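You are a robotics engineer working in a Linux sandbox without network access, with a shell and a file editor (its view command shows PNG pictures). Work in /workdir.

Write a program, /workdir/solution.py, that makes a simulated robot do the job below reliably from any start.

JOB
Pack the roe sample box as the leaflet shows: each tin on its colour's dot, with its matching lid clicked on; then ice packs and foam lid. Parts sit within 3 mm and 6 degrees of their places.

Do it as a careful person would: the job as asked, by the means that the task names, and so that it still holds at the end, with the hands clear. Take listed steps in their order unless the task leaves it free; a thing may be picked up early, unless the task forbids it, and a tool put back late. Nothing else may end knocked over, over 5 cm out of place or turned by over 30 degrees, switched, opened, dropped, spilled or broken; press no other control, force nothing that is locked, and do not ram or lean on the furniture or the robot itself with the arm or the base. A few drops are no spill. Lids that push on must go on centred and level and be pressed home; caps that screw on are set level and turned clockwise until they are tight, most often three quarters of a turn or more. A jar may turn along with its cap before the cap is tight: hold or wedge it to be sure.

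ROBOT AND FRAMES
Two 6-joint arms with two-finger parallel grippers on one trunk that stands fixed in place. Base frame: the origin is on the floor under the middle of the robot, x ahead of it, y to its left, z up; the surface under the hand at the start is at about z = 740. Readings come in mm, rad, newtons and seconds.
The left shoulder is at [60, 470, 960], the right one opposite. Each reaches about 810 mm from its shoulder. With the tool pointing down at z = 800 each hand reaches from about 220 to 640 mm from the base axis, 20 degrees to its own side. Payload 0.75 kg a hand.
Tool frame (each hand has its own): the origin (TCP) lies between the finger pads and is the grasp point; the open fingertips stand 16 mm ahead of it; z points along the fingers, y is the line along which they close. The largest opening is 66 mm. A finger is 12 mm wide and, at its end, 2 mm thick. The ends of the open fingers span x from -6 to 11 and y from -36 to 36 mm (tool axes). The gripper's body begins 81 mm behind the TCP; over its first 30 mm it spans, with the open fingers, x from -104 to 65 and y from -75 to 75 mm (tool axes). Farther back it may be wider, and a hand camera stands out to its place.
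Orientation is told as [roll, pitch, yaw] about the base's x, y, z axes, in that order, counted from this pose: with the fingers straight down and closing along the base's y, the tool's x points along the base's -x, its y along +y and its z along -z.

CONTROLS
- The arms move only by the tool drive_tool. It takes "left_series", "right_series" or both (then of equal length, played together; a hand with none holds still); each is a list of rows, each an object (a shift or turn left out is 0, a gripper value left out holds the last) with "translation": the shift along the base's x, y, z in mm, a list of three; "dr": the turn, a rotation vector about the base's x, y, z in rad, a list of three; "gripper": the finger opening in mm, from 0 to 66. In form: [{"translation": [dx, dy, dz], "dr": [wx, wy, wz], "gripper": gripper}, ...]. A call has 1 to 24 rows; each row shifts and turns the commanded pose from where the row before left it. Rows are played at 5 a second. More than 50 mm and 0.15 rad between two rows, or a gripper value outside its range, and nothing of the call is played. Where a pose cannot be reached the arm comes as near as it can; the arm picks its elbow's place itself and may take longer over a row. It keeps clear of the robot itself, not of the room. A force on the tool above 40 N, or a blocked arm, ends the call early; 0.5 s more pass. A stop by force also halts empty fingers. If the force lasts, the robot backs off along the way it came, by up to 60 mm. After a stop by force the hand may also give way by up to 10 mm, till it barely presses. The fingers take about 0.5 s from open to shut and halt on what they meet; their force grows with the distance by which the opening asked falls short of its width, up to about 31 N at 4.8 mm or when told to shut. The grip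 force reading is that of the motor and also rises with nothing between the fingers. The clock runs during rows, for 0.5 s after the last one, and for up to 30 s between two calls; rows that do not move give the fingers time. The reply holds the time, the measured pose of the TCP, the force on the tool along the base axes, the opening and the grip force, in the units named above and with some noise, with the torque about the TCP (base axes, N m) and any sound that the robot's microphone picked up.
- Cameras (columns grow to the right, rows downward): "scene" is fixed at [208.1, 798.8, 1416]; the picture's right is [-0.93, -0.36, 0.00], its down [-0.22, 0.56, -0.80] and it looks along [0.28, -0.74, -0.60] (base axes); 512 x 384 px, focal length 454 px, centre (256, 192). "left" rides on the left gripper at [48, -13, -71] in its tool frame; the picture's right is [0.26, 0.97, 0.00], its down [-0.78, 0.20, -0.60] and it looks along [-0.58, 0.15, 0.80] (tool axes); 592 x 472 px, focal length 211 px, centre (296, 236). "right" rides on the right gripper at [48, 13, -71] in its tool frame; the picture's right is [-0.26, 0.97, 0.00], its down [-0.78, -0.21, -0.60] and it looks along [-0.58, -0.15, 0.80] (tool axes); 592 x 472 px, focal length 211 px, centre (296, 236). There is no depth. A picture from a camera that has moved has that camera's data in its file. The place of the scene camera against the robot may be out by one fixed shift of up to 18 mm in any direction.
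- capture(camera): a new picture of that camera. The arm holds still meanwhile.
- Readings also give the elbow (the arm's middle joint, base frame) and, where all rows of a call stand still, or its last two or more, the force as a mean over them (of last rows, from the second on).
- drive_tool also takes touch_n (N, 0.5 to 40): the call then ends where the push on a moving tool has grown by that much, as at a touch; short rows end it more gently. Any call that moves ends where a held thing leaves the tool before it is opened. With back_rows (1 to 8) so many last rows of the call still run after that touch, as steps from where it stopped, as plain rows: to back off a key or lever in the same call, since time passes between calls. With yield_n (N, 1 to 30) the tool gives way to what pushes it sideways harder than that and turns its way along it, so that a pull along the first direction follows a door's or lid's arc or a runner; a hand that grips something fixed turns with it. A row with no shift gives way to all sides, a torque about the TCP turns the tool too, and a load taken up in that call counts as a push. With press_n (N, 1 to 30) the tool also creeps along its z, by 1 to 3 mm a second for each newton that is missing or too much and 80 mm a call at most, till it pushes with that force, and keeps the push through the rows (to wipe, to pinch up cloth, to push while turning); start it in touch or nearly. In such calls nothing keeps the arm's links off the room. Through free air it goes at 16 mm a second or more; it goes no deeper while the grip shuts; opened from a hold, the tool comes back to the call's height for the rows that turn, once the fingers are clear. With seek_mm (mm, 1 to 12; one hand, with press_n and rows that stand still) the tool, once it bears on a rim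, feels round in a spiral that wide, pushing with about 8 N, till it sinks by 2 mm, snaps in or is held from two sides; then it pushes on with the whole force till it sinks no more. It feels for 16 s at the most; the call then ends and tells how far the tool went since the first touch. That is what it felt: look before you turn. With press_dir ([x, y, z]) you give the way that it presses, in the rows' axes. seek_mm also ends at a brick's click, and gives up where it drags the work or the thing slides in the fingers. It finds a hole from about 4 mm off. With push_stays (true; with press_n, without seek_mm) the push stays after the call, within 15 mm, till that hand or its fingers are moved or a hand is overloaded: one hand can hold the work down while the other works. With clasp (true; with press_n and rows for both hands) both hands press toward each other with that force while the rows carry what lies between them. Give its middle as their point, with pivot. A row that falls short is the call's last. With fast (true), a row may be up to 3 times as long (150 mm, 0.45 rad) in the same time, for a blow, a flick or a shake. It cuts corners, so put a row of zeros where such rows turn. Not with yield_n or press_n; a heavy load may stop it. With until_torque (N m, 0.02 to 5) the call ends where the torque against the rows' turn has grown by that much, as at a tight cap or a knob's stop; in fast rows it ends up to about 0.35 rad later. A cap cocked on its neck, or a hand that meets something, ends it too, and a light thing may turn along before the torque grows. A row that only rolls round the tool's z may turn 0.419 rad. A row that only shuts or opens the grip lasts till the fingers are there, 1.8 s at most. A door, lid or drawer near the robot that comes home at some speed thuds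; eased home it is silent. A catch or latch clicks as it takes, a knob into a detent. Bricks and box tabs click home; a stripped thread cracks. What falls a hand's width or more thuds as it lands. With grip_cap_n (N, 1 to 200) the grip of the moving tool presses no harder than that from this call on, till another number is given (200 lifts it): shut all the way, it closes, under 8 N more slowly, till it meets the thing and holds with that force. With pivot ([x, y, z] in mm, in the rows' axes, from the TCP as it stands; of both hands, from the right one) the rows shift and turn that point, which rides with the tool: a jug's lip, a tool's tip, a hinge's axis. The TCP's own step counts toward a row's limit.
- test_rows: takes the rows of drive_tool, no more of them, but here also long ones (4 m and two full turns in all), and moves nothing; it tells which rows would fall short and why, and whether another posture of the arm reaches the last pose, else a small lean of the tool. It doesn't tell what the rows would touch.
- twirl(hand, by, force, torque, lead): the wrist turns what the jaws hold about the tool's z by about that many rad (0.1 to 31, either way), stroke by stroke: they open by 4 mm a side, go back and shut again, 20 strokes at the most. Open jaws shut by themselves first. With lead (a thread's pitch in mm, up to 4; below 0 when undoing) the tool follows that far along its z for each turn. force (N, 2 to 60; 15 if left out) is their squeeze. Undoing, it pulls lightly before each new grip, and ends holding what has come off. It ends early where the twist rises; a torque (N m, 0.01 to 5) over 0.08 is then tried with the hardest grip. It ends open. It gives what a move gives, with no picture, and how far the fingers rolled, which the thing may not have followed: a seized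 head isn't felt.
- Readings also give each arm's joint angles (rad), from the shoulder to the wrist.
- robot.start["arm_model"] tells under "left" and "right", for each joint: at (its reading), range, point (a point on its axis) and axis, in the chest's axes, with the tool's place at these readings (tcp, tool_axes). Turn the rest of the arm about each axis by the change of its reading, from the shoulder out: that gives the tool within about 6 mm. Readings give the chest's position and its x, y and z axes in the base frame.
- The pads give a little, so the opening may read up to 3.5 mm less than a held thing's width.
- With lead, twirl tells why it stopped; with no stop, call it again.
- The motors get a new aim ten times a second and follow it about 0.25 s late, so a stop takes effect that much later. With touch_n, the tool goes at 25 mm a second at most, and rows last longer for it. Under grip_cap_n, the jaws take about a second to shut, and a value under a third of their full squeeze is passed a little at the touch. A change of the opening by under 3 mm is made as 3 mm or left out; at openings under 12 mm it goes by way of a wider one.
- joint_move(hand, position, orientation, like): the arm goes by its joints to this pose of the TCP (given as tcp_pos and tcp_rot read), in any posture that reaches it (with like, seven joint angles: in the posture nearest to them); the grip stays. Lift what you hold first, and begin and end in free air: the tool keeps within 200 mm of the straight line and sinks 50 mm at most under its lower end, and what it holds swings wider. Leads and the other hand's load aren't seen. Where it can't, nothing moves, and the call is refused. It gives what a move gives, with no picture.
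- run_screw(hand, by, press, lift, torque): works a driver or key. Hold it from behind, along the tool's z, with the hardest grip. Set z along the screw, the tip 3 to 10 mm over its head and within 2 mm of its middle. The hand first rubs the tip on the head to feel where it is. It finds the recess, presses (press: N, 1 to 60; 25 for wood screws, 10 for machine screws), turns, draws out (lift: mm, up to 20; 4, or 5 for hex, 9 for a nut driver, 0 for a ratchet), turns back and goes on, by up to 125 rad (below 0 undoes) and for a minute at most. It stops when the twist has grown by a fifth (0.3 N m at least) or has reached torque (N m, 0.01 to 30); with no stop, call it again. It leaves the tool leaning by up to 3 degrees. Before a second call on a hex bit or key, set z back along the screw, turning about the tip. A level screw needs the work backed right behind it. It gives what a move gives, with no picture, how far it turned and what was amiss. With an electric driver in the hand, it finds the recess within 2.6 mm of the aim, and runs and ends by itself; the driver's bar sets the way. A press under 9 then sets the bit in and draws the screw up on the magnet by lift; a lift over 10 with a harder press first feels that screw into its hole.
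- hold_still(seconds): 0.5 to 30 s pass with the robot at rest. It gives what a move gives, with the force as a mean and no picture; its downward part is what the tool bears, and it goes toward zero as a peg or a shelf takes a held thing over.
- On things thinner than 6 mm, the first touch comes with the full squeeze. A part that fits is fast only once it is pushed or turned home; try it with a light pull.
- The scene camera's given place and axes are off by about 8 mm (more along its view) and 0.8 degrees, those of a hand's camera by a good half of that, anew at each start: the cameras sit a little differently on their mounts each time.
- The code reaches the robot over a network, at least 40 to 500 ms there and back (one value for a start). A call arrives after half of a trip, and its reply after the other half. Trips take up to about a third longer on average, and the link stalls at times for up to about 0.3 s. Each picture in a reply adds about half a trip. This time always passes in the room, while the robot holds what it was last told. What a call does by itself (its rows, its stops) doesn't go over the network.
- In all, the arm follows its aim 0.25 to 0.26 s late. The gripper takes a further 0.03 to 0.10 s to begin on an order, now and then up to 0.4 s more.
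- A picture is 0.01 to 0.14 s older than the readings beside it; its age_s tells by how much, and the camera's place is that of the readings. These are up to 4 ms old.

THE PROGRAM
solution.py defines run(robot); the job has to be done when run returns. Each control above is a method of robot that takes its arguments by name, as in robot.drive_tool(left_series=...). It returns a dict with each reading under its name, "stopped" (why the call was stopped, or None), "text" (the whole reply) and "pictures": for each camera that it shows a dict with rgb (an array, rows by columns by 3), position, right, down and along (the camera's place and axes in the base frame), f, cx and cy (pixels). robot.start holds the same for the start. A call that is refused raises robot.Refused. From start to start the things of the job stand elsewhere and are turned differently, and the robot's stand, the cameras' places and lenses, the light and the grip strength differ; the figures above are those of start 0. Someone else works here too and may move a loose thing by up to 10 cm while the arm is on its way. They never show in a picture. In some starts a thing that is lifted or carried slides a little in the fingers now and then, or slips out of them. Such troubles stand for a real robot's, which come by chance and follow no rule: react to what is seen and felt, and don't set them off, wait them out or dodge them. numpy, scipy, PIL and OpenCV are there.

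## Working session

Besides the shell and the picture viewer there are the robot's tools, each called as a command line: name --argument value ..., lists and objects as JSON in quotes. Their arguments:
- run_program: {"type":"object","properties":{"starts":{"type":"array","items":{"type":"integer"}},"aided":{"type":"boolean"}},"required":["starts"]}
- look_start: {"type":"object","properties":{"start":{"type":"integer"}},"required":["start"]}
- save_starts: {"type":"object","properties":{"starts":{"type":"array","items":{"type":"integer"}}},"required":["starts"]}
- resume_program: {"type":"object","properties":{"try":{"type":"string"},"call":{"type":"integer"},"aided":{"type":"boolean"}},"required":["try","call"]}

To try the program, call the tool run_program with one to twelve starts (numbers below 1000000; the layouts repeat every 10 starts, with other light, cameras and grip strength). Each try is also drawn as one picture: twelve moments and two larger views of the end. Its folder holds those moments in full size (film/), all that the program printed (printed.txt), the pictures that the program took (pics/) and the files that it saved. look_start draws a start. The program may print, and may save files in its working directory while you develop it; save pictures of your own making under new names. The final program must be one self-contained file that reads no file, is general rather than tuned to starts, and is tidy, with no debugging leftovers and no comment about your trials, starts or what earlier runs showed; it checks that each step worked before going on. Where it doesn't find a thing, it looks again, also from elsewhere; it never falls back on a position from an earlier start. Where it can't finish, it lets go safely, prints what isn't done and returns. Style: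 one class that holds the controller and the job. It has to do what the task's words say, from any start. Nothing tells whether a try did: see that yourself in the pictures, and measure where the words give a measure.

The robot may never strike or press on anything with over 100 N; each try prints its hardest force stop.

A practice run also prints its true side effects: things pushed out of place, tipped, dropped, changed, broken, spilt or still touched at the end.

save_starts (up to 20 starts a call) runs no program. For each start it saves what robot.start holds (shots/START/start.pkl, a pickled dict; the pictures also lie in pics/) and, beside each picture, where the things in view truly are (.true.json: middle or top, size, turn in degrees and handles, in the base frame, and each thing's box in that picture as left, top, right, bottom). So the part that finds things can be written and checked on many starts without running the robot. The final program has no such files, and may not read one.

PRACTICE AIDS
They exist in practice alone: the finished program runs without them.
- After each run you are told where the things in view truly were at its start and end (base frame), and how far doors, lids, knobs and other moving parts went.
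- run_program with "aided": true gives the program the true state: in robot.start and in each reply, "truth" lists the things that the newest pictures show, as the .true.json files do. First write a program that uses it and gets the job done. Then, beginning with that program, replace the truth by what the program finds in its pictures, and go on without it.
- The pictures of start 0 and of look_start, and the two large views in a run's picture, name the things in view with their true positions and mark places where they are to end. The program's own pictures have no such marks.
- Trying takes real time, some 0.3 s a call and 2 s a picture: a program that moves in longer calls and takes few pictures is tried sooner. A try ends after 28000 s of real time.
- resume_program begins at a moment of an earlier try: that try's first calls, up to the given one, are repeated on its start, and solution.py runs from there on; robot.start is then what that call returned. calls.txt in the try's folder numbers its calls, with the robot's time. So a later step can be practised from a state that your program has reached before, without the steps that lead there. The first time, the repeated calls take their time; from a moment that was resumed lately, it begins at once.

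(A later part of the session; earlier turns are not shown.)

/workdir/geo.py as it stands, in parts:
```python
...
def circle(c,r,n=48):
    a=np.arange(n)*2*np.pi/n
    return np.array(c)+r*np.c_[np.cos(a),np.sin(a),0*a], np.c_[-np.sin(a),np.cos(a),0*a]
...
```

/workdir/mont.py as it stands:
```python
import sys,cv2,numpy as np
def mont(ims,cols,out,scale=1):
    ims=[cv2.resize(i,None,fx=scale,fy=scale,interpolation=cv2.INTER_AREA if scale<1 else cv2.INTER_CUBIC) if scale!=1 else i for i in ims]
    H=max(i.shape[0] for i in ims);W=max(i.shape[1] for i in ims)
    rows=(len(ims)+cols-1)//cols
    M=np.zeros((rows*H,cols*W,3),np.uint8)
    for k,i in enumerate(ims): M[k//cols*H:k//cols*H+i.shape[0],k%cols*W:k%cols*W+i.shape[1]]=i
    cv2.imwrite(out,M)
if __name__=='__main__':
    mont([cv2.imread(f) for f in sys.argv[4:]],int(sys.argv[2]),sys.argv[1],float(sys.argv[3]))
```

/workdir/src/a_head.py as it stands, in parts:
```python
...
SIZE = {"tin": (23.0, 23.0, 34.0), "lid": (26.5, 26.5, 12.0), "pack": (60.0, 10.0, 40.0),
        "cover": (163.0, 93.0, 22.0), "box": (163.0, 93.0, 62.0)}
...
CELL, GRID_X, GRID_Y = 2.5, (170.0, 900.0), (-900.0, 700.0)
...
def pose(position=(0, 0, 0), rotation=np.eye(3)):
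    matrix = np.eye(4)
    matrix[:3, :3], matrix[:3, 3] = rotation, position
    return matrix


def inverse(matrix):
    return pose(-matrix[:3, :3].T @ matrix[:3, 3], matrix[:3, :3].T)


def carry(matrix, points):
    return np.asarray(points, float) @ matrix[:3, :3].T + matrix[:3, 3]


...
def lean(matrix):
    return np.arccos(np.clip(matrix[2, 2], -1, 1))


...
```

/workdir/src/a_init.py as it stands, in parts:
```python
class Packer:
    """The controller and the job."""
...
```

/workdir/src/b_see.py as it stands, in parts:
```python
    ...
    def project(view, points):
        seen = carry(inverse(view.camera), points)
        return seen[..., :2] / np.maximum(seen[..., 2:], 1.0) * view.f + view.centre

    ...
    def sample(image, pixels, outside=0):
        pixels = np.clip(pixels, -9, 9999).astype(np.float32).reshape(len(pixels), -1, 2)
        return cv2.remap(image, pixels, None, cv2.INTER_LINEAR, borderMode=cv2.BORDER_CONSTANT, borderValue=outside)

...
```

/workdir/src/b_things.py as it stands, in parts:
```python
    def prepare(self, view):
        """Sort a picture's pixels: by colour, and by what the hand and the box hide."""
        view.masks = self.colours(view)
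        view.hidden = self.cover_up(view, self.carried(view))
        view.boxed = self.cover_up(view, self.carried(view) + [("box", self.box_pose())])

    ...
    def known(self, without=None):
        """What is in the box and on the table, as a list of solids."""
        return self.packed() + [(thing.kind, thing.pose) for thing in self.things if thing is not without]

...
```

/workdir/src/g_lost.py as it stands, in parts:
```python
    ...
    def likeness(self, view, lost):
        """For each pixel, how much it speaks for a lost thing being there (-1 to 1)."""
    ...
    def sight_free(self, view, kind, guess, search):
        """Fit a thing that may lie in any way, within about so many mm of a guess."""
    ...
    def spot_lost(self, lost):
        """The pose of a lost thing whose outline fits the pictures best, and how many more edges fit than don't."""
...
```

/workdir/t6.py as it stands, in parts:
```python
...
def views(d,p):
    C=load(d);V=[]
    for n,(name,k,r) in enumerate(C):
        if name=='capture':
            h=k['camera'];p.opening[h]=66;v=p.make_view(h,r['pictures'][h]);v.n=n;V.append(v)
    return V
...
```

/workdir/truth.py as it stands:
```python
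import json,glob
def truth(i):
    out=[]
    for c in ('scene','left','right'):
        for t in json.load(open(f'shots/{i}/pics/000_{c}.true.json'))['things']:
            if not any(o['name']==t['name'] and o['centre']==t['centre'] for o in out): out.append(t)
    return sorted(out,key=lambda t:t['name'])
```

run_program --starts '[40,41,42,43,44,45]' --aided true

```text
start 40: the program ran to its end; ended at 610 s after 307 calls; force stops 0; side effects: none; picture: runs/023_start40/film.png
truly, at the start (base frame, mm): orange roe tin middle [610.0, 222.0, 757.0], turned -104.0 degrees; orange roe tin middle [347.0, -46.0, 757.0], turned 19.0 degrees; black roe tin middle [518.0, 229.0, 757.0], turned 9.0 degrees; black roe tin middle [571.0, 125.0, 757.0], turned -61.0 degrees; yellow roe tin middle [627.0, 322.0, 757.0], turned 77.0 degrees; yellow roe tin middle [294.0, 214.0, 757.0], turned -66.0 degrees; small ice pack middle [431.0, 148.0, 760.0], turned -162.0 degrees; small ice pack middle [316.0, -174.0, 760.0], turned -153.0 degrees; foam box lid middle [526.0, -493.0, 762.0], turned -19.0 degrees; orange tin lid middle [480.0, 311.0, 746.0], turned 82.0 degrees; orange tin lid middle [640.0, 421.0, 746.0], turned 80.0 degrees; black tin lid middle [383.0, 262.0, 746.0], turned 75.0 degrees; black tin lid middle [265.0, -90.0, 746.0], turned -14.0 degrees; yellow tin lid middle [307.0, 79.0, 746.0], turned 115.0 degrees; yellow tin lid middle [400.0, 353.0, 746.0], turned -64.0 degrees; foam sample box middle [495.0, -100.0, 771.0], turned -90.0 degrees
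truly, at the end (base frame, mm): orange roe tin middle [531.0, -30.0, 771.0], turned -151.0 degrees; orange roe tin middle [461.0, -29.0, 771.0], turned 4.0 degrees; black roe tin middle [416.0, 131.0, 757.0], turned 3.0 degrees; black roe tin middle [571.0, 125.0, 757.0], turned -61.0 degrees; yellow roe tin middle [462.0, -169.0, 771.0], turned 74.0 degrees; yellow roe tin middle [531.0, -170.0, 771.0], turned 176.0 degrees; small ice pack middle [422.0, 177.0, 750.0], turned -166.0 degrees; small ice pack middle [316.0, -174.0, 760.0], turned -153.0 degrees; foam box lid middle [526.0, -493.0, 762.0], turned -19.0 degrees; orange tin lid middle [480.0, 311.0, 746.0], turned 82.0 degrees; orange tin lid middle [640.0, 421.0, 746.0], turned 80.0 degrees; black tin lid middle [383.0, 262.0, 746.0], turned 75.0 degrees; black tin lid middle [265.0, -90.0, 746.0], turned -14.0 degrees; yellow tin lid middle [307.0, 79.0, 746.0], turned 115.0 degrees; yellow tin lid middle [400.0, 353.0, 746.0], turned -64.0 degrees
Not packed: black tin, black tin, orange tin lid, orange tin lid, black tin lid, black tin lid, yellow tin lid, yellow tin lid, ice pack, ice pack, foam lid (it fell where it can't be taken)
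307 done 4 slips 3

start 41: the program ran to its end; ended at 251 s after 135 calls; force stops 0; side effects: none; picture: runs/023_start41/film.png
truly, at the start (base frame, mm): orange roe tin middle [572.0, 336.0, 757.0], turned 36.0 degrees; orange roe tin middle [504.0, 60.0, 757.0], turned 20.0 degrees; black roe tin middle [404.0, 102.0, 757.0], turned 63.0 degrees; black roe tin middle [649.0, 134.0, 757.0], turned 110.0 degrees; yellow roe tin middle [462.0, 242.0, 757.0], turned 40.0 degrees; yellow roe tin middle [296.0, -46.0, 757.0], turned -145.0 degrees; small ice pack middle [323.0, -147.0, 760.0], turned -169.0 degrees; small ice pack middle [317.0, -228.0, 760.0], turned -26.0 degrees; foam box lid middle [447.0, -585.0, 762.0], turned 19.0 degrees; orange tin lid middle [274.0, 302.0, 746.0], turned 173.0 degrees; orange tin lid middle [727.0, 253.0, 746.0], turned -35.0 degrees; black tin lid middle [312.0, 210.0, 746.0], turned 11.0 degrees; black tin lid middle [301.0, 88.0, 746.0], turned -60.0 degrees; yellow tin lid middle [477.0, 371.0, 746.0], turned 169.0 degrees; yellow tin lid middle [546.0, 170.0, 746.0], turned 146.0 degrees; foam sample box middle [495.0, -150.0, 771.0], turned -90.0 degrees
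truly, at the end (base frame, mm): orange roe tin middle [572.0, 336.0, 757.0], turned 36.0 degrees; black roe tin middle [446.0, 101.0, 757.0], turned 23.0 degrees; black roe tin middle [649.0, 134.0, 757.0], turned 110.0 degrees; yellow roe tin middle [461.0, -222.0, 771.0], turned -176.0 degrees; small ice pack middle [323.0, -147.0, 760.0], turned -169.0 degrees; small ice pack middle [317.0, -228.0, 760.0], turned -26.0 degrees; foam box lid middle [447.0, -585.0, 762.0], turned 19.0 degrees; orange tin lid middle [727.0, 253.0, 746.0], turned -35.0 degrees; black tin lid middle [301.0, 88.0, 746.0], turned -60.0 degrees; yellow tin lid middle [477.0, 371.0, 746.0], turned 169.0 degrees; yellow tin lid middle [546.0, 170.0, 746.0], turned 146.0 degrees; foam sample box middle [496.0, -152.0, 771.0], turned -90.0 degrees
Not packed: orange tin, orange tin, black tin, black tin, yellow tin, orange tin lid, orange tin lid, black tin lid, black tin lid, yellow tin lid, yellow tin lid, ice pack, ice pack, foam lid (it fell where it can't be taken)
135 done 1 slips 1

start 42: the program ran to its end; ended at 4224 s after 2479 calls; force stops 0; side effects: none; picture: runs/023_start42/film.png
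truly, at the start (base frame, mm): orange roe tin middle [620.0, 256.0, 757.0], turned -94.0 degrees; orange roe tin middle [541.0, 173.0, 757.0], turned -134.0 degrees; black roe tin middle [466.0, 371.0, 757.0], turned -11.0 degrees; black roe tin middle [698.0, 243.0, 757.0], turned 52.0 degrees; yellow roe tin middle [534.0, 282.0, 757.0], turned 138.0 degrees; yellow roe tin middle [447.0, 177.0, 757.0], turned 24.0 degrees; small ice pack middle [308.0, -111.0, 760.0], turned -74.0 degrees; small ice pack middle [401.0, -167.0, 760.0], turned 112.0 degrees; foam box lid middle [482.0, -495.0, 762.0], turned -146.0 degrees; orange tin lid middle [364.0, 311.0, 746.0], turned -122.0 degrees; orange tin lid middle [383.0, 23.0, 746.0], turned -105.0 degrees; black tin lid middle [639.0, 405.0, 746.0], turned -14.0 degrees; black tin lid middle [330.0, 143.0, 746.0], turned 87.0 degrees; yellow tin lid middle [447.0, 465.0, 746.0], turned -172.0 degrees; yellow tin lid middle [448.0, 266.0, 746.0], turned -86.0 degrees; foam sample box middle [545.0, -50.0, 771.0], turned -90.0 degrees
truly, at the end (base frame, mm): yellow roe tin middle [509.0, -117.0, 771.0], turned 8.0 degrees; small ice pack middle [545.0, 73.0, 774.0], turned 0.0 degrees; small ice pack middle [416.0, -129.0, 750.0], turned 76.0 degrees; foam box lid middle [445.0, -315.0, 768.0], turned 154.0 degrees; orange tin lid middle [580.0, 22.0, 785.0], turned -102.0 degrees; orange tin lid middle [510.0, 22.0, 785.0], turned -72.0 degrees; black tin lid middle [510.0, -47.0, 784.0], turned -27.0 degrees; black tin lid middle [580.0, -48.0, 784.0], turned 56.0 degrees; yellow tin lid middle [580.0, -117.0, 785.0], turned 144.0 degrees; yellow tin lid middle [509.0, -117.0, 784.0], turned -145.0 degrees
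Not packed: foam lid (it was not where it had been seen)
2479 done 14 slips 10

start 43: the program ran to its end; ended at 855 s after 435 calls; force stops 0; side effects: none; picture: runs/023_start43/film.png
truly, at the start (base frame, mm): orange roe tin middle [567.0, 361.0, 757.0], turned -89.0 degrees; orange roe tin middle [643.0, 422.0, 757.0], turned -177.0 degrees; black roe tin middle [495.0, 331.0, 757.0], turned 146.0 degrees; black roe tin middle [731.0, 272.0, 757.0], turned -8.0 degrees; yellow roe tin middle [564.0, 471.0, 757.0], turned 108.0 degrees; yellow roe tin middle [301.0, 168.0, 757.0], turned -118.0 degrees; small ice pack middle [275.0, -104.0, 760.0], turned 105.0 degrees; small ice pack middle [623.0, 6.0, 760.0], turned -85.0 degrees; foam box lid middle [459.0, -408.0, 762.0], turned -131.0 degrees; orange tin lid middle [310.0, 293.0, 746.0], turned 178.0 degrees; orange tin lid middle [329.0, 63.0, 746.0], turned 107.0 degrees; black tin lid middle [350.0, 421.0, 746.0], turned -12.0 degrees; black tin lid middle [400.0, 239.0, 746.0], turned -98.0 degrees; yellow tin lid middle [488.0, 207.0, 746.0], turned 84.0 degrees; yellow tin lid middle [403.0, 339.0, 746.0], turned -21.0 degrees; foam sample box middle [495.0, 0.0, 771.0], turned -90.0 degrees
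truly, at the end (base frame, mm): black roe tin middle [570.0, 525.0, 762.0], turned -124.0 degrees; black roe tin middle [731.0, 272.0, 757.0], turned -8.0 degrees; yellow roe tin middle [564.0, 470.0, 757.0], turned 108.0 degrees; yellow roe tin middle [301.0, 168.0, 757.0], turned -118.0 degrees; small ice pack middle [275.0, -104.0, 760.0], turned 105.0 degrees; small ice pack middle [623.0, 6.0, 760.0], turned -85.0 degrees; foam box lid middle [459.0, -408.0, 762.0], turned -131.0 degrees; orange tin lid middle [310.0, 293.0, 746.0], turned 178.0 degrees; orange tin lid middle [329.0, 63.0, 746.0], turned 107.0 degrees; black tin lid middle [350.0, 421.0, 746.0], turned -12.0 degrees; black tin lid middle [400.0, 239.0, 746.0], turned -98.0 degrees; yellow tin lid middle [487.0, 206.0, 746.0], turned 84.0 degrees; yellow tin lid middle [403.0, 339.0, 746.0], turned -21.0 degrees
Not packed: black tin, black tin, yellow tin, yellow tin, orange tin lid, orange tin lid, black tin lid, black tin lid, yellow tin lid, yellow tin lid, ice pack, ice pack, foam lid (something is in the way)
435 done 2 slips 3

start 44: the program ran to its end; ended at 684 s after 430 calls; force stops 0; side effects: none; picture: runs/023_start44/film.png
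truly, at the start (base frame, mm): orange roe tin middle [379.0, 84.0, 757.0], turned -77.0 degrees; orange roe tin middle [514.0, -76.0, 757.0], turned -81.0 degrees; black roe tin middle [590.0, 115.0, 757.0], turned -47.0 degrees; black roe tin middle [647.0, -255.0, 757.0], turned -20.0 degrees; yellow roe tin middle [281.0, 15.0, 757.0], turned 66.0 degrees; yellow roe tin middle [512.0, 206.0, 757.0], turned -132.0 degrees; small ice pack middle [337.0, -241.0, 760.0], turned -93.0 degrees; small ice pack middle [324.0, -401.0, 760.0], turned 39.0 degrees; foam box lid middle [386.0, -681.0, 762.0], turned -80.0 degrees; orange tin lid middle [360.0, 231.0, 746.0], turned 153.0 degrees; orange tin lid middle [276.0, -226.0, 746.0], turned -164.0 degrees; black tin lid middle [575.0, 18.0, 746.0], turned 25.0 degrees; black tin lid middle [291.0, -112.0, 746.0], turned 61.0 degrees; yellow tin lid middle [243.0, 112.0, 746.0], turned -52.0 degrees; yellow tin lid middle [383.0, -19.0, 746.0], turned 120.0 degrees; foam sample box middle [495.0, -300.0, 771.0], turned -90.0 degrees
truly, at the end (base frame, mm): orange roe tin middle [531.0, -229.0, 771.0], turned -108.0 degrees; orange roe tin middle [461.0, -230.0, 771.0], turned -124.0 degrees; black roe tin middle [462.0, -299.0, 771.0], turned -69.0 degrees; black roe tin middle [531.0, -300.0, 771.0], turned -5.0 degrees; yellow roe tin middle [462.0, -369.0, 771.0], turned 95.0 degrees; yellow roe tin middle [532.0, -370.0, 771.0], turned 139.0 degrees; small ice pack middle [337.0, -241.0, 760.0], turned -93.0 degrees; small ice pack middle [324.0, -401.0, 760.0], turned 39.0 degrees; foam box lid middle [386.0, -681.0, 762.0], turned -80.0 degrees; orange tin lid middle [360.0, 231.0, 746.0], turned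 153.0 degrees; orange tin lid middle [276.0, -226.0, 746.0], turned -164.0 degrees; black tin lid middle [575.0, 18.0, 746.0], turned 25.0 degrees; black tin lid middle [290.0, -113.0, 746.0], turned 61.0 degrees; yellow tin lid middle [243.0, 112.0, 746.0], turned -52.0 degrees; yellow tin lid middle [383.0, -19.0, 746.0], turned 120.0 degrees; foam sample box middle [496.0, -299.0, 771.0], turned -90.0 degrees
Not packed: orange tin lid, orange tin lid, black tin lid, black tin lid, yellow tin lid, yellow tin lid, ice pack, ice pack, foam lid (it fell where it can't be taken)
430 done 6 slips 4

start 45: the program ran to its end; ended at 314 s after 185 calls; force stops 0; side effects: none; picture: runs/023_start45/film.png
truly, at the start (base frame, mm): orange roe tin middle [554.0, 190.0, 757.0], turned -128.0 degrees; orange roe tin middle [552.0, 105.0, 757.0], turned 6.0 degrees; black roe tin middle [715.0, 213.0, 757.0], turned 118.0 degrees; black roe tin middle [633.0, 108.0, 757.0], turned -57.0 degrees; yellow roe tin middle [638.0, 297.0, 757.0], turned -99.0 degrees; yellow roe tin middle [553.0, 304.0, 757.0], turned -24.0 degrees; small ice pack middle [318.0, -94.0, 760.0], turned -83.0 degrees; small ice pack middle [397.0, -162.0, 760.0], turned 93.0 degrees; foam box lid middle [510.0, -538.0, 762.0], turned 159.0 degrees; orange tin lid middle [338.0, 179.0, 746.0], turned 107.0 degrees; orange tin lid middle [458.0, 73.0, 746.0], turned -51.0 degrees; black tin lid middle [446.0, 325.0, 746.0], turned 176.0 degrees; black tin lid middle [333.0, 31.0, 746.0], turned -32.0 degrees; yellow tin lid middle [355.0, 309.0, 746.0], turned -107.0 degrees; yellow tin lid middle [443.0, 161.0, 746.0], turned -14.0 degrees; foam sample box middle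 [545.0, -150.0, 771.0], turned -90.0 degrees
truly, at the end (base frame, mm): orange roe tin middle [641.0, 183.0, 757.0], turned -129.0 degrees; orange roe tin middle [552.0, 105.0, 757.0], turned 6.0 degrees; black roe tin middle [715.0, 213.0, 757.0], turned 118.0 degrees; black roe tin middle [633.0, 108.0, 757.0], turned -57.0 degrees; yellow roe tin middle [512.0, -219.0, 771.0], turned -112.0 degrees; yellow roe tin middle [373.0, -55.0, 757.0], turned -115.0 degrees; small ice pack middle [318.0, -94.0, 760.0], turned -83.0 degrees; small ice pack middle [397.0, -162.0, 760.0], turned 93.0 degrees; foam box lid middle [510.0, -538.0, 762.0], turned 159.0 degrees; orange tin lid middle [338.0, 179.0, 746.0], turned 107.0 degrees; orange tin lid middle [458.0, 73.0, 746.0], turned -51.0 degrees; black tin lid middle [446.0, 325.0, 746.0], turned 176.0 degrees; black tin lid middle [333.0, 31.0, 746.0], turned -32.0 degrees; yellow tin lid middle [355.0, 309.0, 746.0], turned -107.0 degrees; yellow tin lid middle [443.0, 161.0, 746.0], turned -14.0 degrees; foam sample box middle [546.0, -150.0, 771.0], turned -90.0 degrees
Not packed: orange tin, orange tin, black tin, black tin, yellow tin, orange tin lid, orange tin lid, black tin lid, black tin lid, yellow tin lid, yellow tin lid, ice pack, ice pack, foam lid (it fell where it can't be taken)
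185 done 1 slips 1
```

```bash
cd /workdir && for s in 40 41 43 44 45; do echo == $s; grep -E "INJECT|spot_lost merit|turn_over|recover|RAISED|approach.*hold (9|1..)|sight_fallen" runs/023_start$s/log.txt | cut -c1-150 | head -24; done
```

```text
== 40
77 approach right hold 15 op 66 cost 2.3
120 INJECT tin orange lift/row 3
120 insert RAISED RuntimeError('it slipped out of the fingers')
120 recover RuntimeError('it slipped out of the fingers')
130   spot_lost merit 329 at [605. 220. 755.] inbox [-322.  114.   15.] lean 2 true ([607.0, 223.0, 757.0], 0)
224 INJECT tin yellow lift/row 10
224 insert RAISED RuntimeError('it slipped out of the fingers')
224 recover RuntimeError('it slipped out of the fingers')
234   spot_lost merit 139 at [401. -94. 818.] inbox [ -8. -91.  78.] lean 5 true ([404.0, -92.0, 819.0], 0)
237   sight_fallen 0.81/91 [ 1.6 -0.7  2.6 -2.  -2.9 -0.8]
239   sight_fallen 0.81/92 [-0.2  0.   0.8  0.  -0.6 -0.1]
241   sight_fallen 0.73/82 [ 0.1 -0.3  0.1 -1.5  0.4 -0.2]
263 approach left hold 15 op 66 cost 12.9
277 INJECT tin black lift/row 13
277 set_down RAISED RuntimeError('it slipped out of the fingers')
277 recover RuntimeError('it slipped out of the fingers')
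287   spot_lost merit 106 at [ 161. -101.  783.] inbox [  -2. -332.   43.] lean 124 true ([416.0, 131.0, 757.0], 180)
287 recover RuntimeError('it was not found where it fell')
297   spot_lost merit 8 at [ 159. -116.  767.] inbox [  13. -334.   27.] lean 88 true ([416.0, 131.0, 757.0], 180)
297 recover RuntimeError('it was not found where it fell')
306   spot_lost merit 78 at [ 166. -248.  800.] inbox [ 145. -327.   60.] lean 104 true ([416.0, 131.0, 757.0], 180)
== 41
118 INJECT tin black lift/row 9
118 insert RAISED RuntimeError('it slipped out of the fingers')
118 recover RuntimeError('it slipped out of the fingers')
126   spot_lost merit 44 at [540. -77. 738.] inbox [-69.  48.  -2.] lean 155 true ([446.0, 101.0, 757.0], 180)
126 recover RuntimeError('it was not found where it fell')
134   spot_lost merit 74 at [533. -74. 748.] inbox [-72.  41.   8.] lean 163 true ([446.0, 101.0, 757.0], 180)
== 43
78 approach left hold 10 op 66 cost 1.8
91 INJECT tin orange lift/row 14
91 insert RAISED RuntimeError('it slipped out of the fingers')
91 recover RuntimeError('it slipped out of the fingers')
101   spot_lost merit 264 at [509. 149. 819.] inbox [-150.   18.   79.] lean 1 true ([513.0, 151.0, 819.0], 0)
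101 approach left hold 15 op 66 cost 2.3
104   sight_fallen 0.83/96 [ 0.3 -0.1  0.6  0.2 -0.5  1.6]
106   sight_fallen 0.82/94 [-0.3  0.6  0.3  1.7 -0.6 -0.2]
108   sight_fallen 0.84/97 [-0.  -0.1  0.1 -0.2 -0.  -0.1]
142 INJECT tin orange lift/row 15
142 insert RAISED RuntimeError('it slipped out of the fingers')
142 recover RuntimeError('it slipped out of the fingers')
152   spot_lost merit 341 at [578. 145. 819.] inbox [-148.   86.   79.] lean 1 true ([582.0, 148.0, 819.0], 0)
155   sight_fallen 0.87/102 [ 0.2 -0.2  0.2  0.  -0.2  0. ]
157   sight_fallen 0.90/105 [ 0.1  0.   0.4 -0.  -0.1 -0. ]
159   sight_fallen 0.80/94 [-0.2 -0.1  0.3 -0.4 -0.1  0.1]
195 INJECT tin black lift/row 10
195 insert RAISED RuntimeError('it slipped out of the fingers')
195 recover RuntimeError('it slipped out of the fingers')
205   spot_lost merit 243 at [551. 294. 763.] inbox [-296.   56.   23.] lean 177 true ([554.0, 299.0, 757.0], 180)
205 approach left hold 135 op 66 cost 105.2
208   sight_fallen 1.00/72 [ 2.3  4.8 -0.9 -5.7 -0.8  0.1]
210   sight_fallen 0.92/80 [ 0.  -0.  -2.4  1.6  2.  -0. ]
212   sight_fallen 0.80/84 [ 0.   0.1 -0.5  0.4  0.4 -0.2]
== 44
94 INJECT tin yellow lift/row 3
94 insert RAISED RuntimeError('it slipped out of the fingers')
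94 recover RuntimeError('it slipped out of the fingers')
105   spot_lost merit 191 at [279.  10. 765.] inbox [-308. -218.   25.] lean 4 true ([277.0, 10.0, 757.0], 0)
110   sight_fallen 0.68/77 [  5.8   2.5 -14.6   7.1  -3.2  -0.5]
112   sight_fallen 0.62/69 [ 0.2  0.1  0.2  0.  -0.2 -0.1]
114   sight_fallen 0.57/64 [-1.4 -0.2  1.2 -0.5  2.1 -0.1]
122 insert RAISED RuntimeError('it does not show in the fingers')
122 recover RuntimeError('it does not show in the fingers')
125 insert RAISED RuntimeError('it does not show in the fingers')
125 recover RuntimeError('it does not show in the fingers')
127 insert RAISED RuntimeError('it does not show in the fingers')
127 recover RuntimeError('it does not show in the fingers')
194 approach right hold 15 op 66 cost 2.9
236 INJECT tin black lift/row 3
236 insert RAISED RuntimeError('it slipped out of the fingers')
236 recover RuntimeError('it slipped out of the fingers')
242   spot_lost merit 203 at [ 646. -257.  755.] inbox [-42. 148.  15.] lean 1 true ([644.0, -258.0, 757.0], 0)
270 approach left hold 15 op 66 cost 12.8
359 INJECT tin black lift/row 8
359 insert RAISED RuntimeError('it slipped out of the fingers')
359 recover RuntimeError('it slipped out of the fingers')
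369   spot_lost merit 225 at [359. -88. 753.] inbox [-209. -139.   13.] lean 2 true ([358.0, -91.0, 757.0], 0)
411 INJECT lid black lift/row 3
== 45
91 approach RAISED RuntimeError('it was not where it had been seen')
91 pick RAISED RuntimeError('it was not where it had been seen')
91 recover RuntimeError('it was not where it had been seen')
110 approach right hold 10 op 66 cost 1.7
140 approach left hold 15 op 66 cost 12.8
160 approach right hold 15 op 66 cost 1.9
174 INJECT tin yellow lift/row 8
174 insert RAISED RuntimeError('it slipped out of the fingers')
174 recover RuntimeError('it slipped out of the fingers')
184   spot_lost merit 140 at [583. -75. 743.] inbox [-70.  46.   3.] lean 150 true ([512.0, -219.0, 771.0], 0)
```

```bash
cd /workdir && P="INJECT|spot_lost merit|turn_over|recover|approach.*hold (9|1[0-9][0-9])|lose"; echo 43; awk '$1>204' runs/023_start43/log.txt | grep -E "$P" | cut -c1-130 | head -16; echo 44;  awk '$1>410' runs/023_start44/log.txt | grep -E "$P" | cut -c1-130 | head -8; echo 42; grep -E "INJECT|spot_lost merit|turn_over|recover|approach.*hold (9|1[0-9][0-9])" runs/023_start42/log.txt | grep -v slipped | cut -c1-130 | head -60
```

```text
43
205   spot_lost merit 243 at [551. 294. 763.] inbox [-296.   56.   23.] lean 177 true ([554.0, 299.0, 757.0], 180)
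205 approach left hold 135 op 66 cost 105.2
215 turn_over 
220 lose ('tin', array([506., 577., 776.]))
229   spot_lost merit 117 at [515. 537. 764.] inbox [-539.   19.   24.] lean 89 true ([516.0, 541.0, 763.0], 90)
229 recover RuntimeError('it was not found where it fell')
237   spot_lost merit 210 at [514. 537. 761.] inbox [-540.   19.   21.] lean 90 true ([516.0, 541.0, 763.0], 90)
240 recover RuntimeError('it was not where it had been seen')
249   spot_lost merit 213 at [569. 521. 766.] inbox [-524.   73.   26.] lean 90 true ([570.0, 525.0, 762.0], 88)
249 approach left hold 110 op 66 cost 87.5
252 recover RuntimeError('it was not where it had been seen')
260   spot_lost merit 171 at [569. 521. 766.] inbox [-524.   73.   26.] lean 90 true ([570.0, 525.0, 762.0], 88)
260 approach left hold 110 op 66 cost 92.4
263 recover RuntimeError('it was not where it had been seen')
271   spot_lost merit 190 at [570. 522. 752.] inbox [-525.   75.   12.] lean 89 true ([570.0, 525.0, 762.0], 88)
271 approach left hold 135 op 54 cost 108.3
44
411 INJECT lid black lift/row 3
411 recover RuntimeError('it slipped out of the fingers')
411 lose ('lid', array([ 291., -111.,  831.]))
421   spot_lost merit 93 at [ 191. -112.  852.] inbox [-184. -307.  112.] lean 111 true ([290.0, -113.0, 746.0], 0)
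421 recover RuntimeError('it was not found where it fell')
429   spot_lost merit 88 at [ 176. -167.  796.] inbox [-130. -321.   56.] lean 80 true ([290.0, -113.0, 746.0], 0)
42
118 INJECT tin orange lift/row 12
124   spot_lost merit 105 at [549.  75. 776.] inbox [-121.    5.   36.] lean 116 true ([545.0, 73.0, 786.0], 64)
124 recover RuntimeError('it was not found where it fell')
128   spot_lost merit 279 at [545.  76. 784.] inbox [-122.    0.   44.] lean 65 true ([545.0, 73.0, 786.0], 64)
128 approach left hold 90 op 66 cost 51.7
139 turn_over 
152   spot_lost merit 234 at [544. 522. 760.] inbox [-568.    1.   20.] lean 2 true ([547.0, 518.0, 757.0], 0)
195 INJECT tin black lift/row 10
201   spot_lost merit 211 at [677. 143. 753.] inbox [-189.  132.   13.] lean 0 true ([676.0, 139.0, 757.0], 0)
246 INJECT tin yellow lift/row 3
256   spot_lost merit 252 at [530. 286. 766.] inbox [-330.  -14.   26.] lean 1 true ([533.0, 283.0, 757.0], 0)
339 INJECT tin yellow lift/row 7
349   spot_lost merit 138 at [415.  82. 761.] inbox [-127. -129.   21.] lean 5 true ([416.0, 79.0, 757.0], 0)
396 INJECT tin black lift/row 9
402   spot_lost merit 185 at [628.  89. 816.] inbox [-132.   84.   76.] lean 1 true ([627.0, 85.0, 819.0], 0)
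470 INJECT lid orange lift/row 3
480   spot_lost merit 464 at [384.  28. 746.] inbox [ -73. -162.    6.] lean 2 true ([385.0, 25.0, 746.0], 0)
569 INJECT lid orange lift/row 16
579   spot_lost merit 302 at [508. 169. 745.] inbox [-214.  -38.    5.] lean 2 true ([510.0, 165.0, 746.0], 0)
783 INJECT pack None lift/row 16
793   spot_lost merit 214 at [ 466. -124.  819.] inbox [ 79. -82.  79.] lean 1 true ([465.0, -127.0, 822.0], 0)
838 INJECT pack None lift/row 8
849   spot_lost merit 89 at [ 531. -162.  791.] inbox [116. -17.  51.] lean 10 true ([545.0, -172.0, 774.0], 0)
849 recover RuntimeError('it was not found where it fell')
857   spot_lost merit 58 at [ 568. -168.  771.] inbox [123.  20.  31.] lean 1 true ([545.0, -172.0, 774.0], 0)
931 INJECT cover None lift/row 20
941   spot_lost merit 432 at [ 446. -313.  767.] inbox [ 268. -101.   27.] lean 5 true ([445.0, -315.0, 768.0], 5)
957 recover RuntimeError('it was not where it had been seen')
1038 recover RuntimeError('it was not where it had been seen')
1118 recover RuntimeError('it was not where it had been seen')
1198 recover RuntimeError('it was not where it had been seen')
1278 recover RuntimeError('it was not where it had been seen')
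1358 recover RuntimeError('it was not where it had been seen')
1438 recover RuntimeError('it was not where it had been seen')
1518 recover RuntimeError('it was not where it had been seen')
1598 recover RuntimeError('it was not where it had been seen')
1678 recover RuntimeError('it was not where it had been seen')
1758 recover RuntimeError('it was not where it had been seen')
1838 recover RuntimeError('it was not where it had been seen')
1918 recover RuntimeError('it was not where it had been seen')
1998 recover RuntimeError('it was not where it had been seen')
2078 recover RuntimeError('it was not where it had been seen')
2158 recover RuntimeError('it was not where it had been seen')
2238 recover RuntimeError('it was not where it had been seen')
2318 recover RuntimeError('it was not where it had been seen')
2398 recover RuntimeError('it was not where it had been seen')
2478 recover RuntimeError('it was not where it had been seen')
```

```bash
cd /workdir && cat > q6.py <<'E'
import gzip,os
from t5 import *
x,y=np.meshgrid(np.arange(*GRID_X,CELL),np.arange(*GRID_Y,CELL),indexing='ij');GRID=np.dstack([x,y,0*x])
NM={'tin':'roe tin','lid':'tin lid','pack':'pack','cover':'box lid'}
def mid(kind,P): return carry(P,[0,0,22 if kind=='cover' else SIZE[kind][2]/2])
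def load(f):
    d,lost,TR=pickle.load(gzip.open(f));p=Packer.__new__(Packer);vars(p).update(d);p.grid=GRID;p.lost=lost
    for v in lost.views: v.rgb=v.rgb.astype(np.float32);p.prepare(v)
    K=[mid(k,P) for k,P in p.known() if k==lost.kind];C=[t for t in TR[-50:] if NM[lost.kind] in t['name'] and (lost.colour or '') in t['name'] and all(np.linalg.norm(k-t['centre'])>17 for k in K)]
    return p,lost,C[-1] if C else None
def files(args):
    out=[]
    for a in args:
        r,_,n=a.partition(':');out+=sorted(glob.glob('/workdir/runs/%s*/lost_%s.pkl.gz'%(r,n or '*')),key=lambda f:(f.split('/')[3],int(f.split('_')[-1][:-7])))
    return out
def name(f): return f.split('/')[3]+':'+f.split('_')[-1][:-7]
def one(f):
    p,lost,t=load(f);t0=time.time();P,m=p.spot_lost(lost)[:2];c=mid(lost.kind,P)
    e=np.linalg.norm(c-t['centre']) if t else -1;a=np.degrees(lean(P))-t['tilt'] if t else 0
    return '%s %s %s v%d tilt %s d %.0f %s e %.0f a %.0f m %.0f %s %.0fs'%(name(f),lost.kind,lost.colour,len(lost.views),t and t['tilt'],np.linalg.norm(lost.pose[:2,3]-t['centre'][:2]) if t else -1,'ok' if t and e<14 and abs(a)<10 else 'WRONG',e,a,m,getattr(p,'dbg',''),time.time()-t0)
if __name__=='__main__':
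    from multiprocessing import Pool
    for s in Pool(2).imap(one,files(sys.argv[1:])): print(s[4:],flush=True)
E
cat > q7.py <<'E'
from q6 import *
ims=[]
for f in files(sys.argv[1:]):
    p,lost,t=load(f);P,m=p.spot_lost(lost)[:2];c=np.array(t['centre']) if t else mid(lost.kind,P)
    for v in sorted(lost.views,key=lambda v:np.linalg.norm(v.camera[:3,3]-c))[:4]:
        o=p.sight_free(v,lost.kind,P,2.5);u=p.project(v,c);s={'tin':45,'lid':45,'pack':90,'cover':280}[lost.kind];z=130/s;A=np.array([[z,0,130-z*u[0]],[0,z,130-z*u[1]]])
        cr=cv2.warpAffine(np.clip(v.rgb[...,::-1],0,255).astype(np.uint8),A,(260,260),flags=cv2.INTER_CUBIC)
        if hasattr(o,'pixels') and o.count:
            for a,g in zip(o.pixels,o.good): cv2.circle(cr,tuple(((a-u)*z+130).round().astype(int).tolist()),1,(0,200,0) if g else (255,0,255),-1)
        cr[-87:,-87:]=cv2.resize(cv2.warpAffine((p.likeness(v,lost)*127+127).astype(np.uint8),A,(260,260)),(87,87))[...,None]
        cv2.putText(cr,'%s %.2f L%.0f'%(name(f)[9:],o.share,np.degrees(lean(P))),(3,14),0,.5,(255,255,0),1);ims.append(cr)
mont(ims,4,'v/a.png',1)
E
export OMP_NUM_THREADS=1; python3 q7.py 023_start43:237 023_start43:249 023_start41:126 023_start40:287 && echo ok
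```

```text
ok
```

View /workdir/v/a.png

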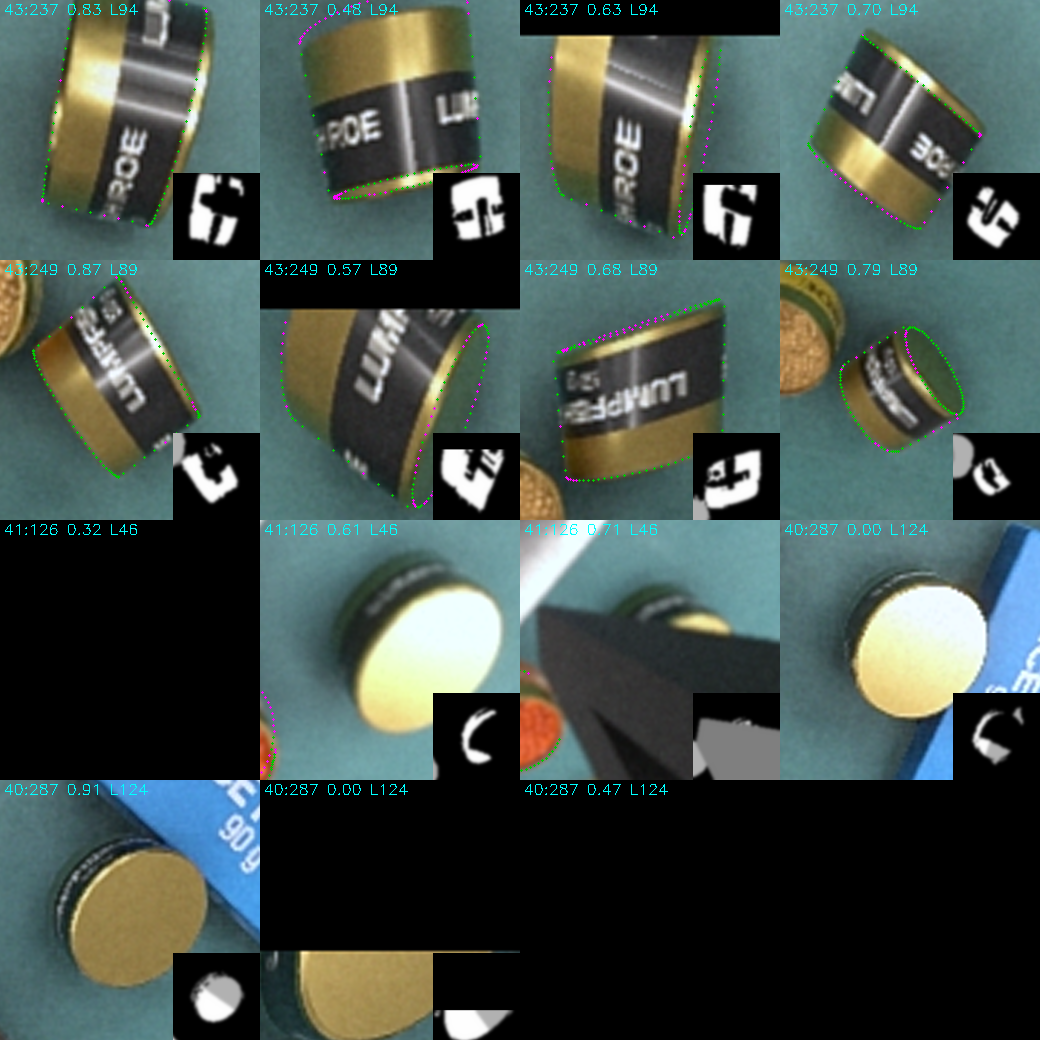

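```bash
cd /workdir && cat > q8.py <<'E'
from q6 import *
for f in files(['023_start43:237','023_start43:249','023_start42:128','023_start43:152','023_start40:234']):
    p,lost,t=load(f);P,m=p.spot_lost(lost)[:2]
    for v in lost.views[-4:]:
        o=p.sight_free(v,'tin',P,2.5)
        if o.share<.65: continue
        eye=carry(inverse(o.pose),v.camera[:3,3]);a=np.arctan2(eye[1],eye[0])+np.linspace(-.9,.9,30);z=np.arange(-2,36,.25)
        if np.hypot(*eye[:2])<60: continue
        pts=np.dstack([23*np.cos(a)+0*z[:,None],23*np.sin(a)+0*z[:,None],z[:,None]+0*a]);im=p.sample(v.rgb,p.project(v,carry(o.pose,pts)))
        g=np.median(np.linalg.norm(im[2:]-im[:-2],axis=2),1);k=[i for i in range(1,len(g)-1) if g[i]>g[i-1] and g[i]>=g[i+1] and g[i]>.3*g.max()]
        print(name(f),lost.colour,'elev %.0f'%np.degrees(np.arctan2(eye[2]-17,np.hypot(*eye[:2]))),[(float(z[i+1]),int(g[i])) for i in k])
E
export OMP_NUM_THREADS=1; python3 q8.py
```

```text
023_start43:237 black elev 0 [(-1.25, 13), (-0.5, 15), (1.75, 34), (11.0, 45), (16.0, 14), (16.75, 26), (20.5, 27), (21.0, 25), (33.25, 16)]
023_start43:237 black elev 4 [(-0.5, 25), (1.5, 48), (10.75, 42), (12.0, 14), (16.0, 41), (20.25, 39), (32.75, 37), (34.0, 40)]
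023_start43:249 black elev -4 [(1.25, 32), (3.5, 51), (12.75, 67), (14.0, 23), (18.0, 69), (22.25, 36)]
023_start43:249 black elev -21 [(0.0, 12), (2.5, 21), (3.75, 20), (11.5, 23), (12.0, 22), (13.5, 26), (14.0, 27), (16.5, 9), (17.75, 19), (19.0, 27), (21.25, 15), (22.25, 16)]
023_start43:249 black elev -5 [(0.75, 23), (1.5, 26), (3.5, 48), (12.75, 49), (14.25, 15), (18.25, 52), (22.0, 33), (34.0, 22)]
023_start42:128 orange elev 16 [(-0.5, 24), (1.0, 28), (3.0, 18), (12.25, 20), (12.75, 19), (18.25, 18), (22.25, 20), (35.0, 21)]
023_start42:128 orange elev 22 [(21.75, 7), (34.0, 13), (35.0, 25)]
023_start42:128 orange elev 12 [(-0.75, 26), (0.25, 17), (1.5, 32), (3.0, 17), (12.75, 20), (13.5, 13), (19.0, 14), (22.5, 23), (34.0, 12), (34.5, 14), (35.25, 22)]
023_start42:128 orange elev 19 [(-1.5, 21), (-0.25, 41), (1.75, 22), (11.25, 35), (17.25, 13), (21.25, 23), (33.25, 18), (34.5, 24)]
023_start43:152 orange elev 59 [(21.25, 14), (35.0, 30)]
023_start43:152 orange elev 51 [(1.25, 9), (2.25, 8), (3.25, 8), (9.5, 4), (11.25, 10), (11.75, 11), (12.25, 12), (17.75, 13), (21.5, 6), (22.25, 6), (22.75, 5), (33.5, 9), (34.5, 7)]
023_start43:152 orange elev 59 [(1.75, 11), (2.5, 9), (10.25, 5), (11.25, 12), (16.5, 8), (17.75, 15), (21.25, 6), (21.75, 6)]
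023_start43:152 orange elev 41 [(1.5, 12), (3.0, 12), (12.0, 9), (17.0, 5), (17.75, 6), (18.5, 7), (21.75, 9), (33.75, 5), (35.25, 16)]
023_start40:234 yellow elev 56 [(2.0, 15), (3.25, 10), (3.75, 8), (4.5, 6), (10.25, 6), (11.25, 7), (12.25, 9), (13.0, 7), (13.5, 8), (14.25, 6), (18.25, 12), (20.0, 6), (20.75, 6), (21.25, 7), (23.0, 19), (35.0, 6)]
023_start40:234 yellow elev 65 [(-0.25, 4), (1.5, 11), (2.5, 12), (3.5, 7), (11.0, 9), (11.5, 8), (13.0, 5), (13.5, 4), (15.75, 7), (16.5, 8), (17.75, 10), (19.5, 5), (20.5, 8), (34.25, 6)]
```

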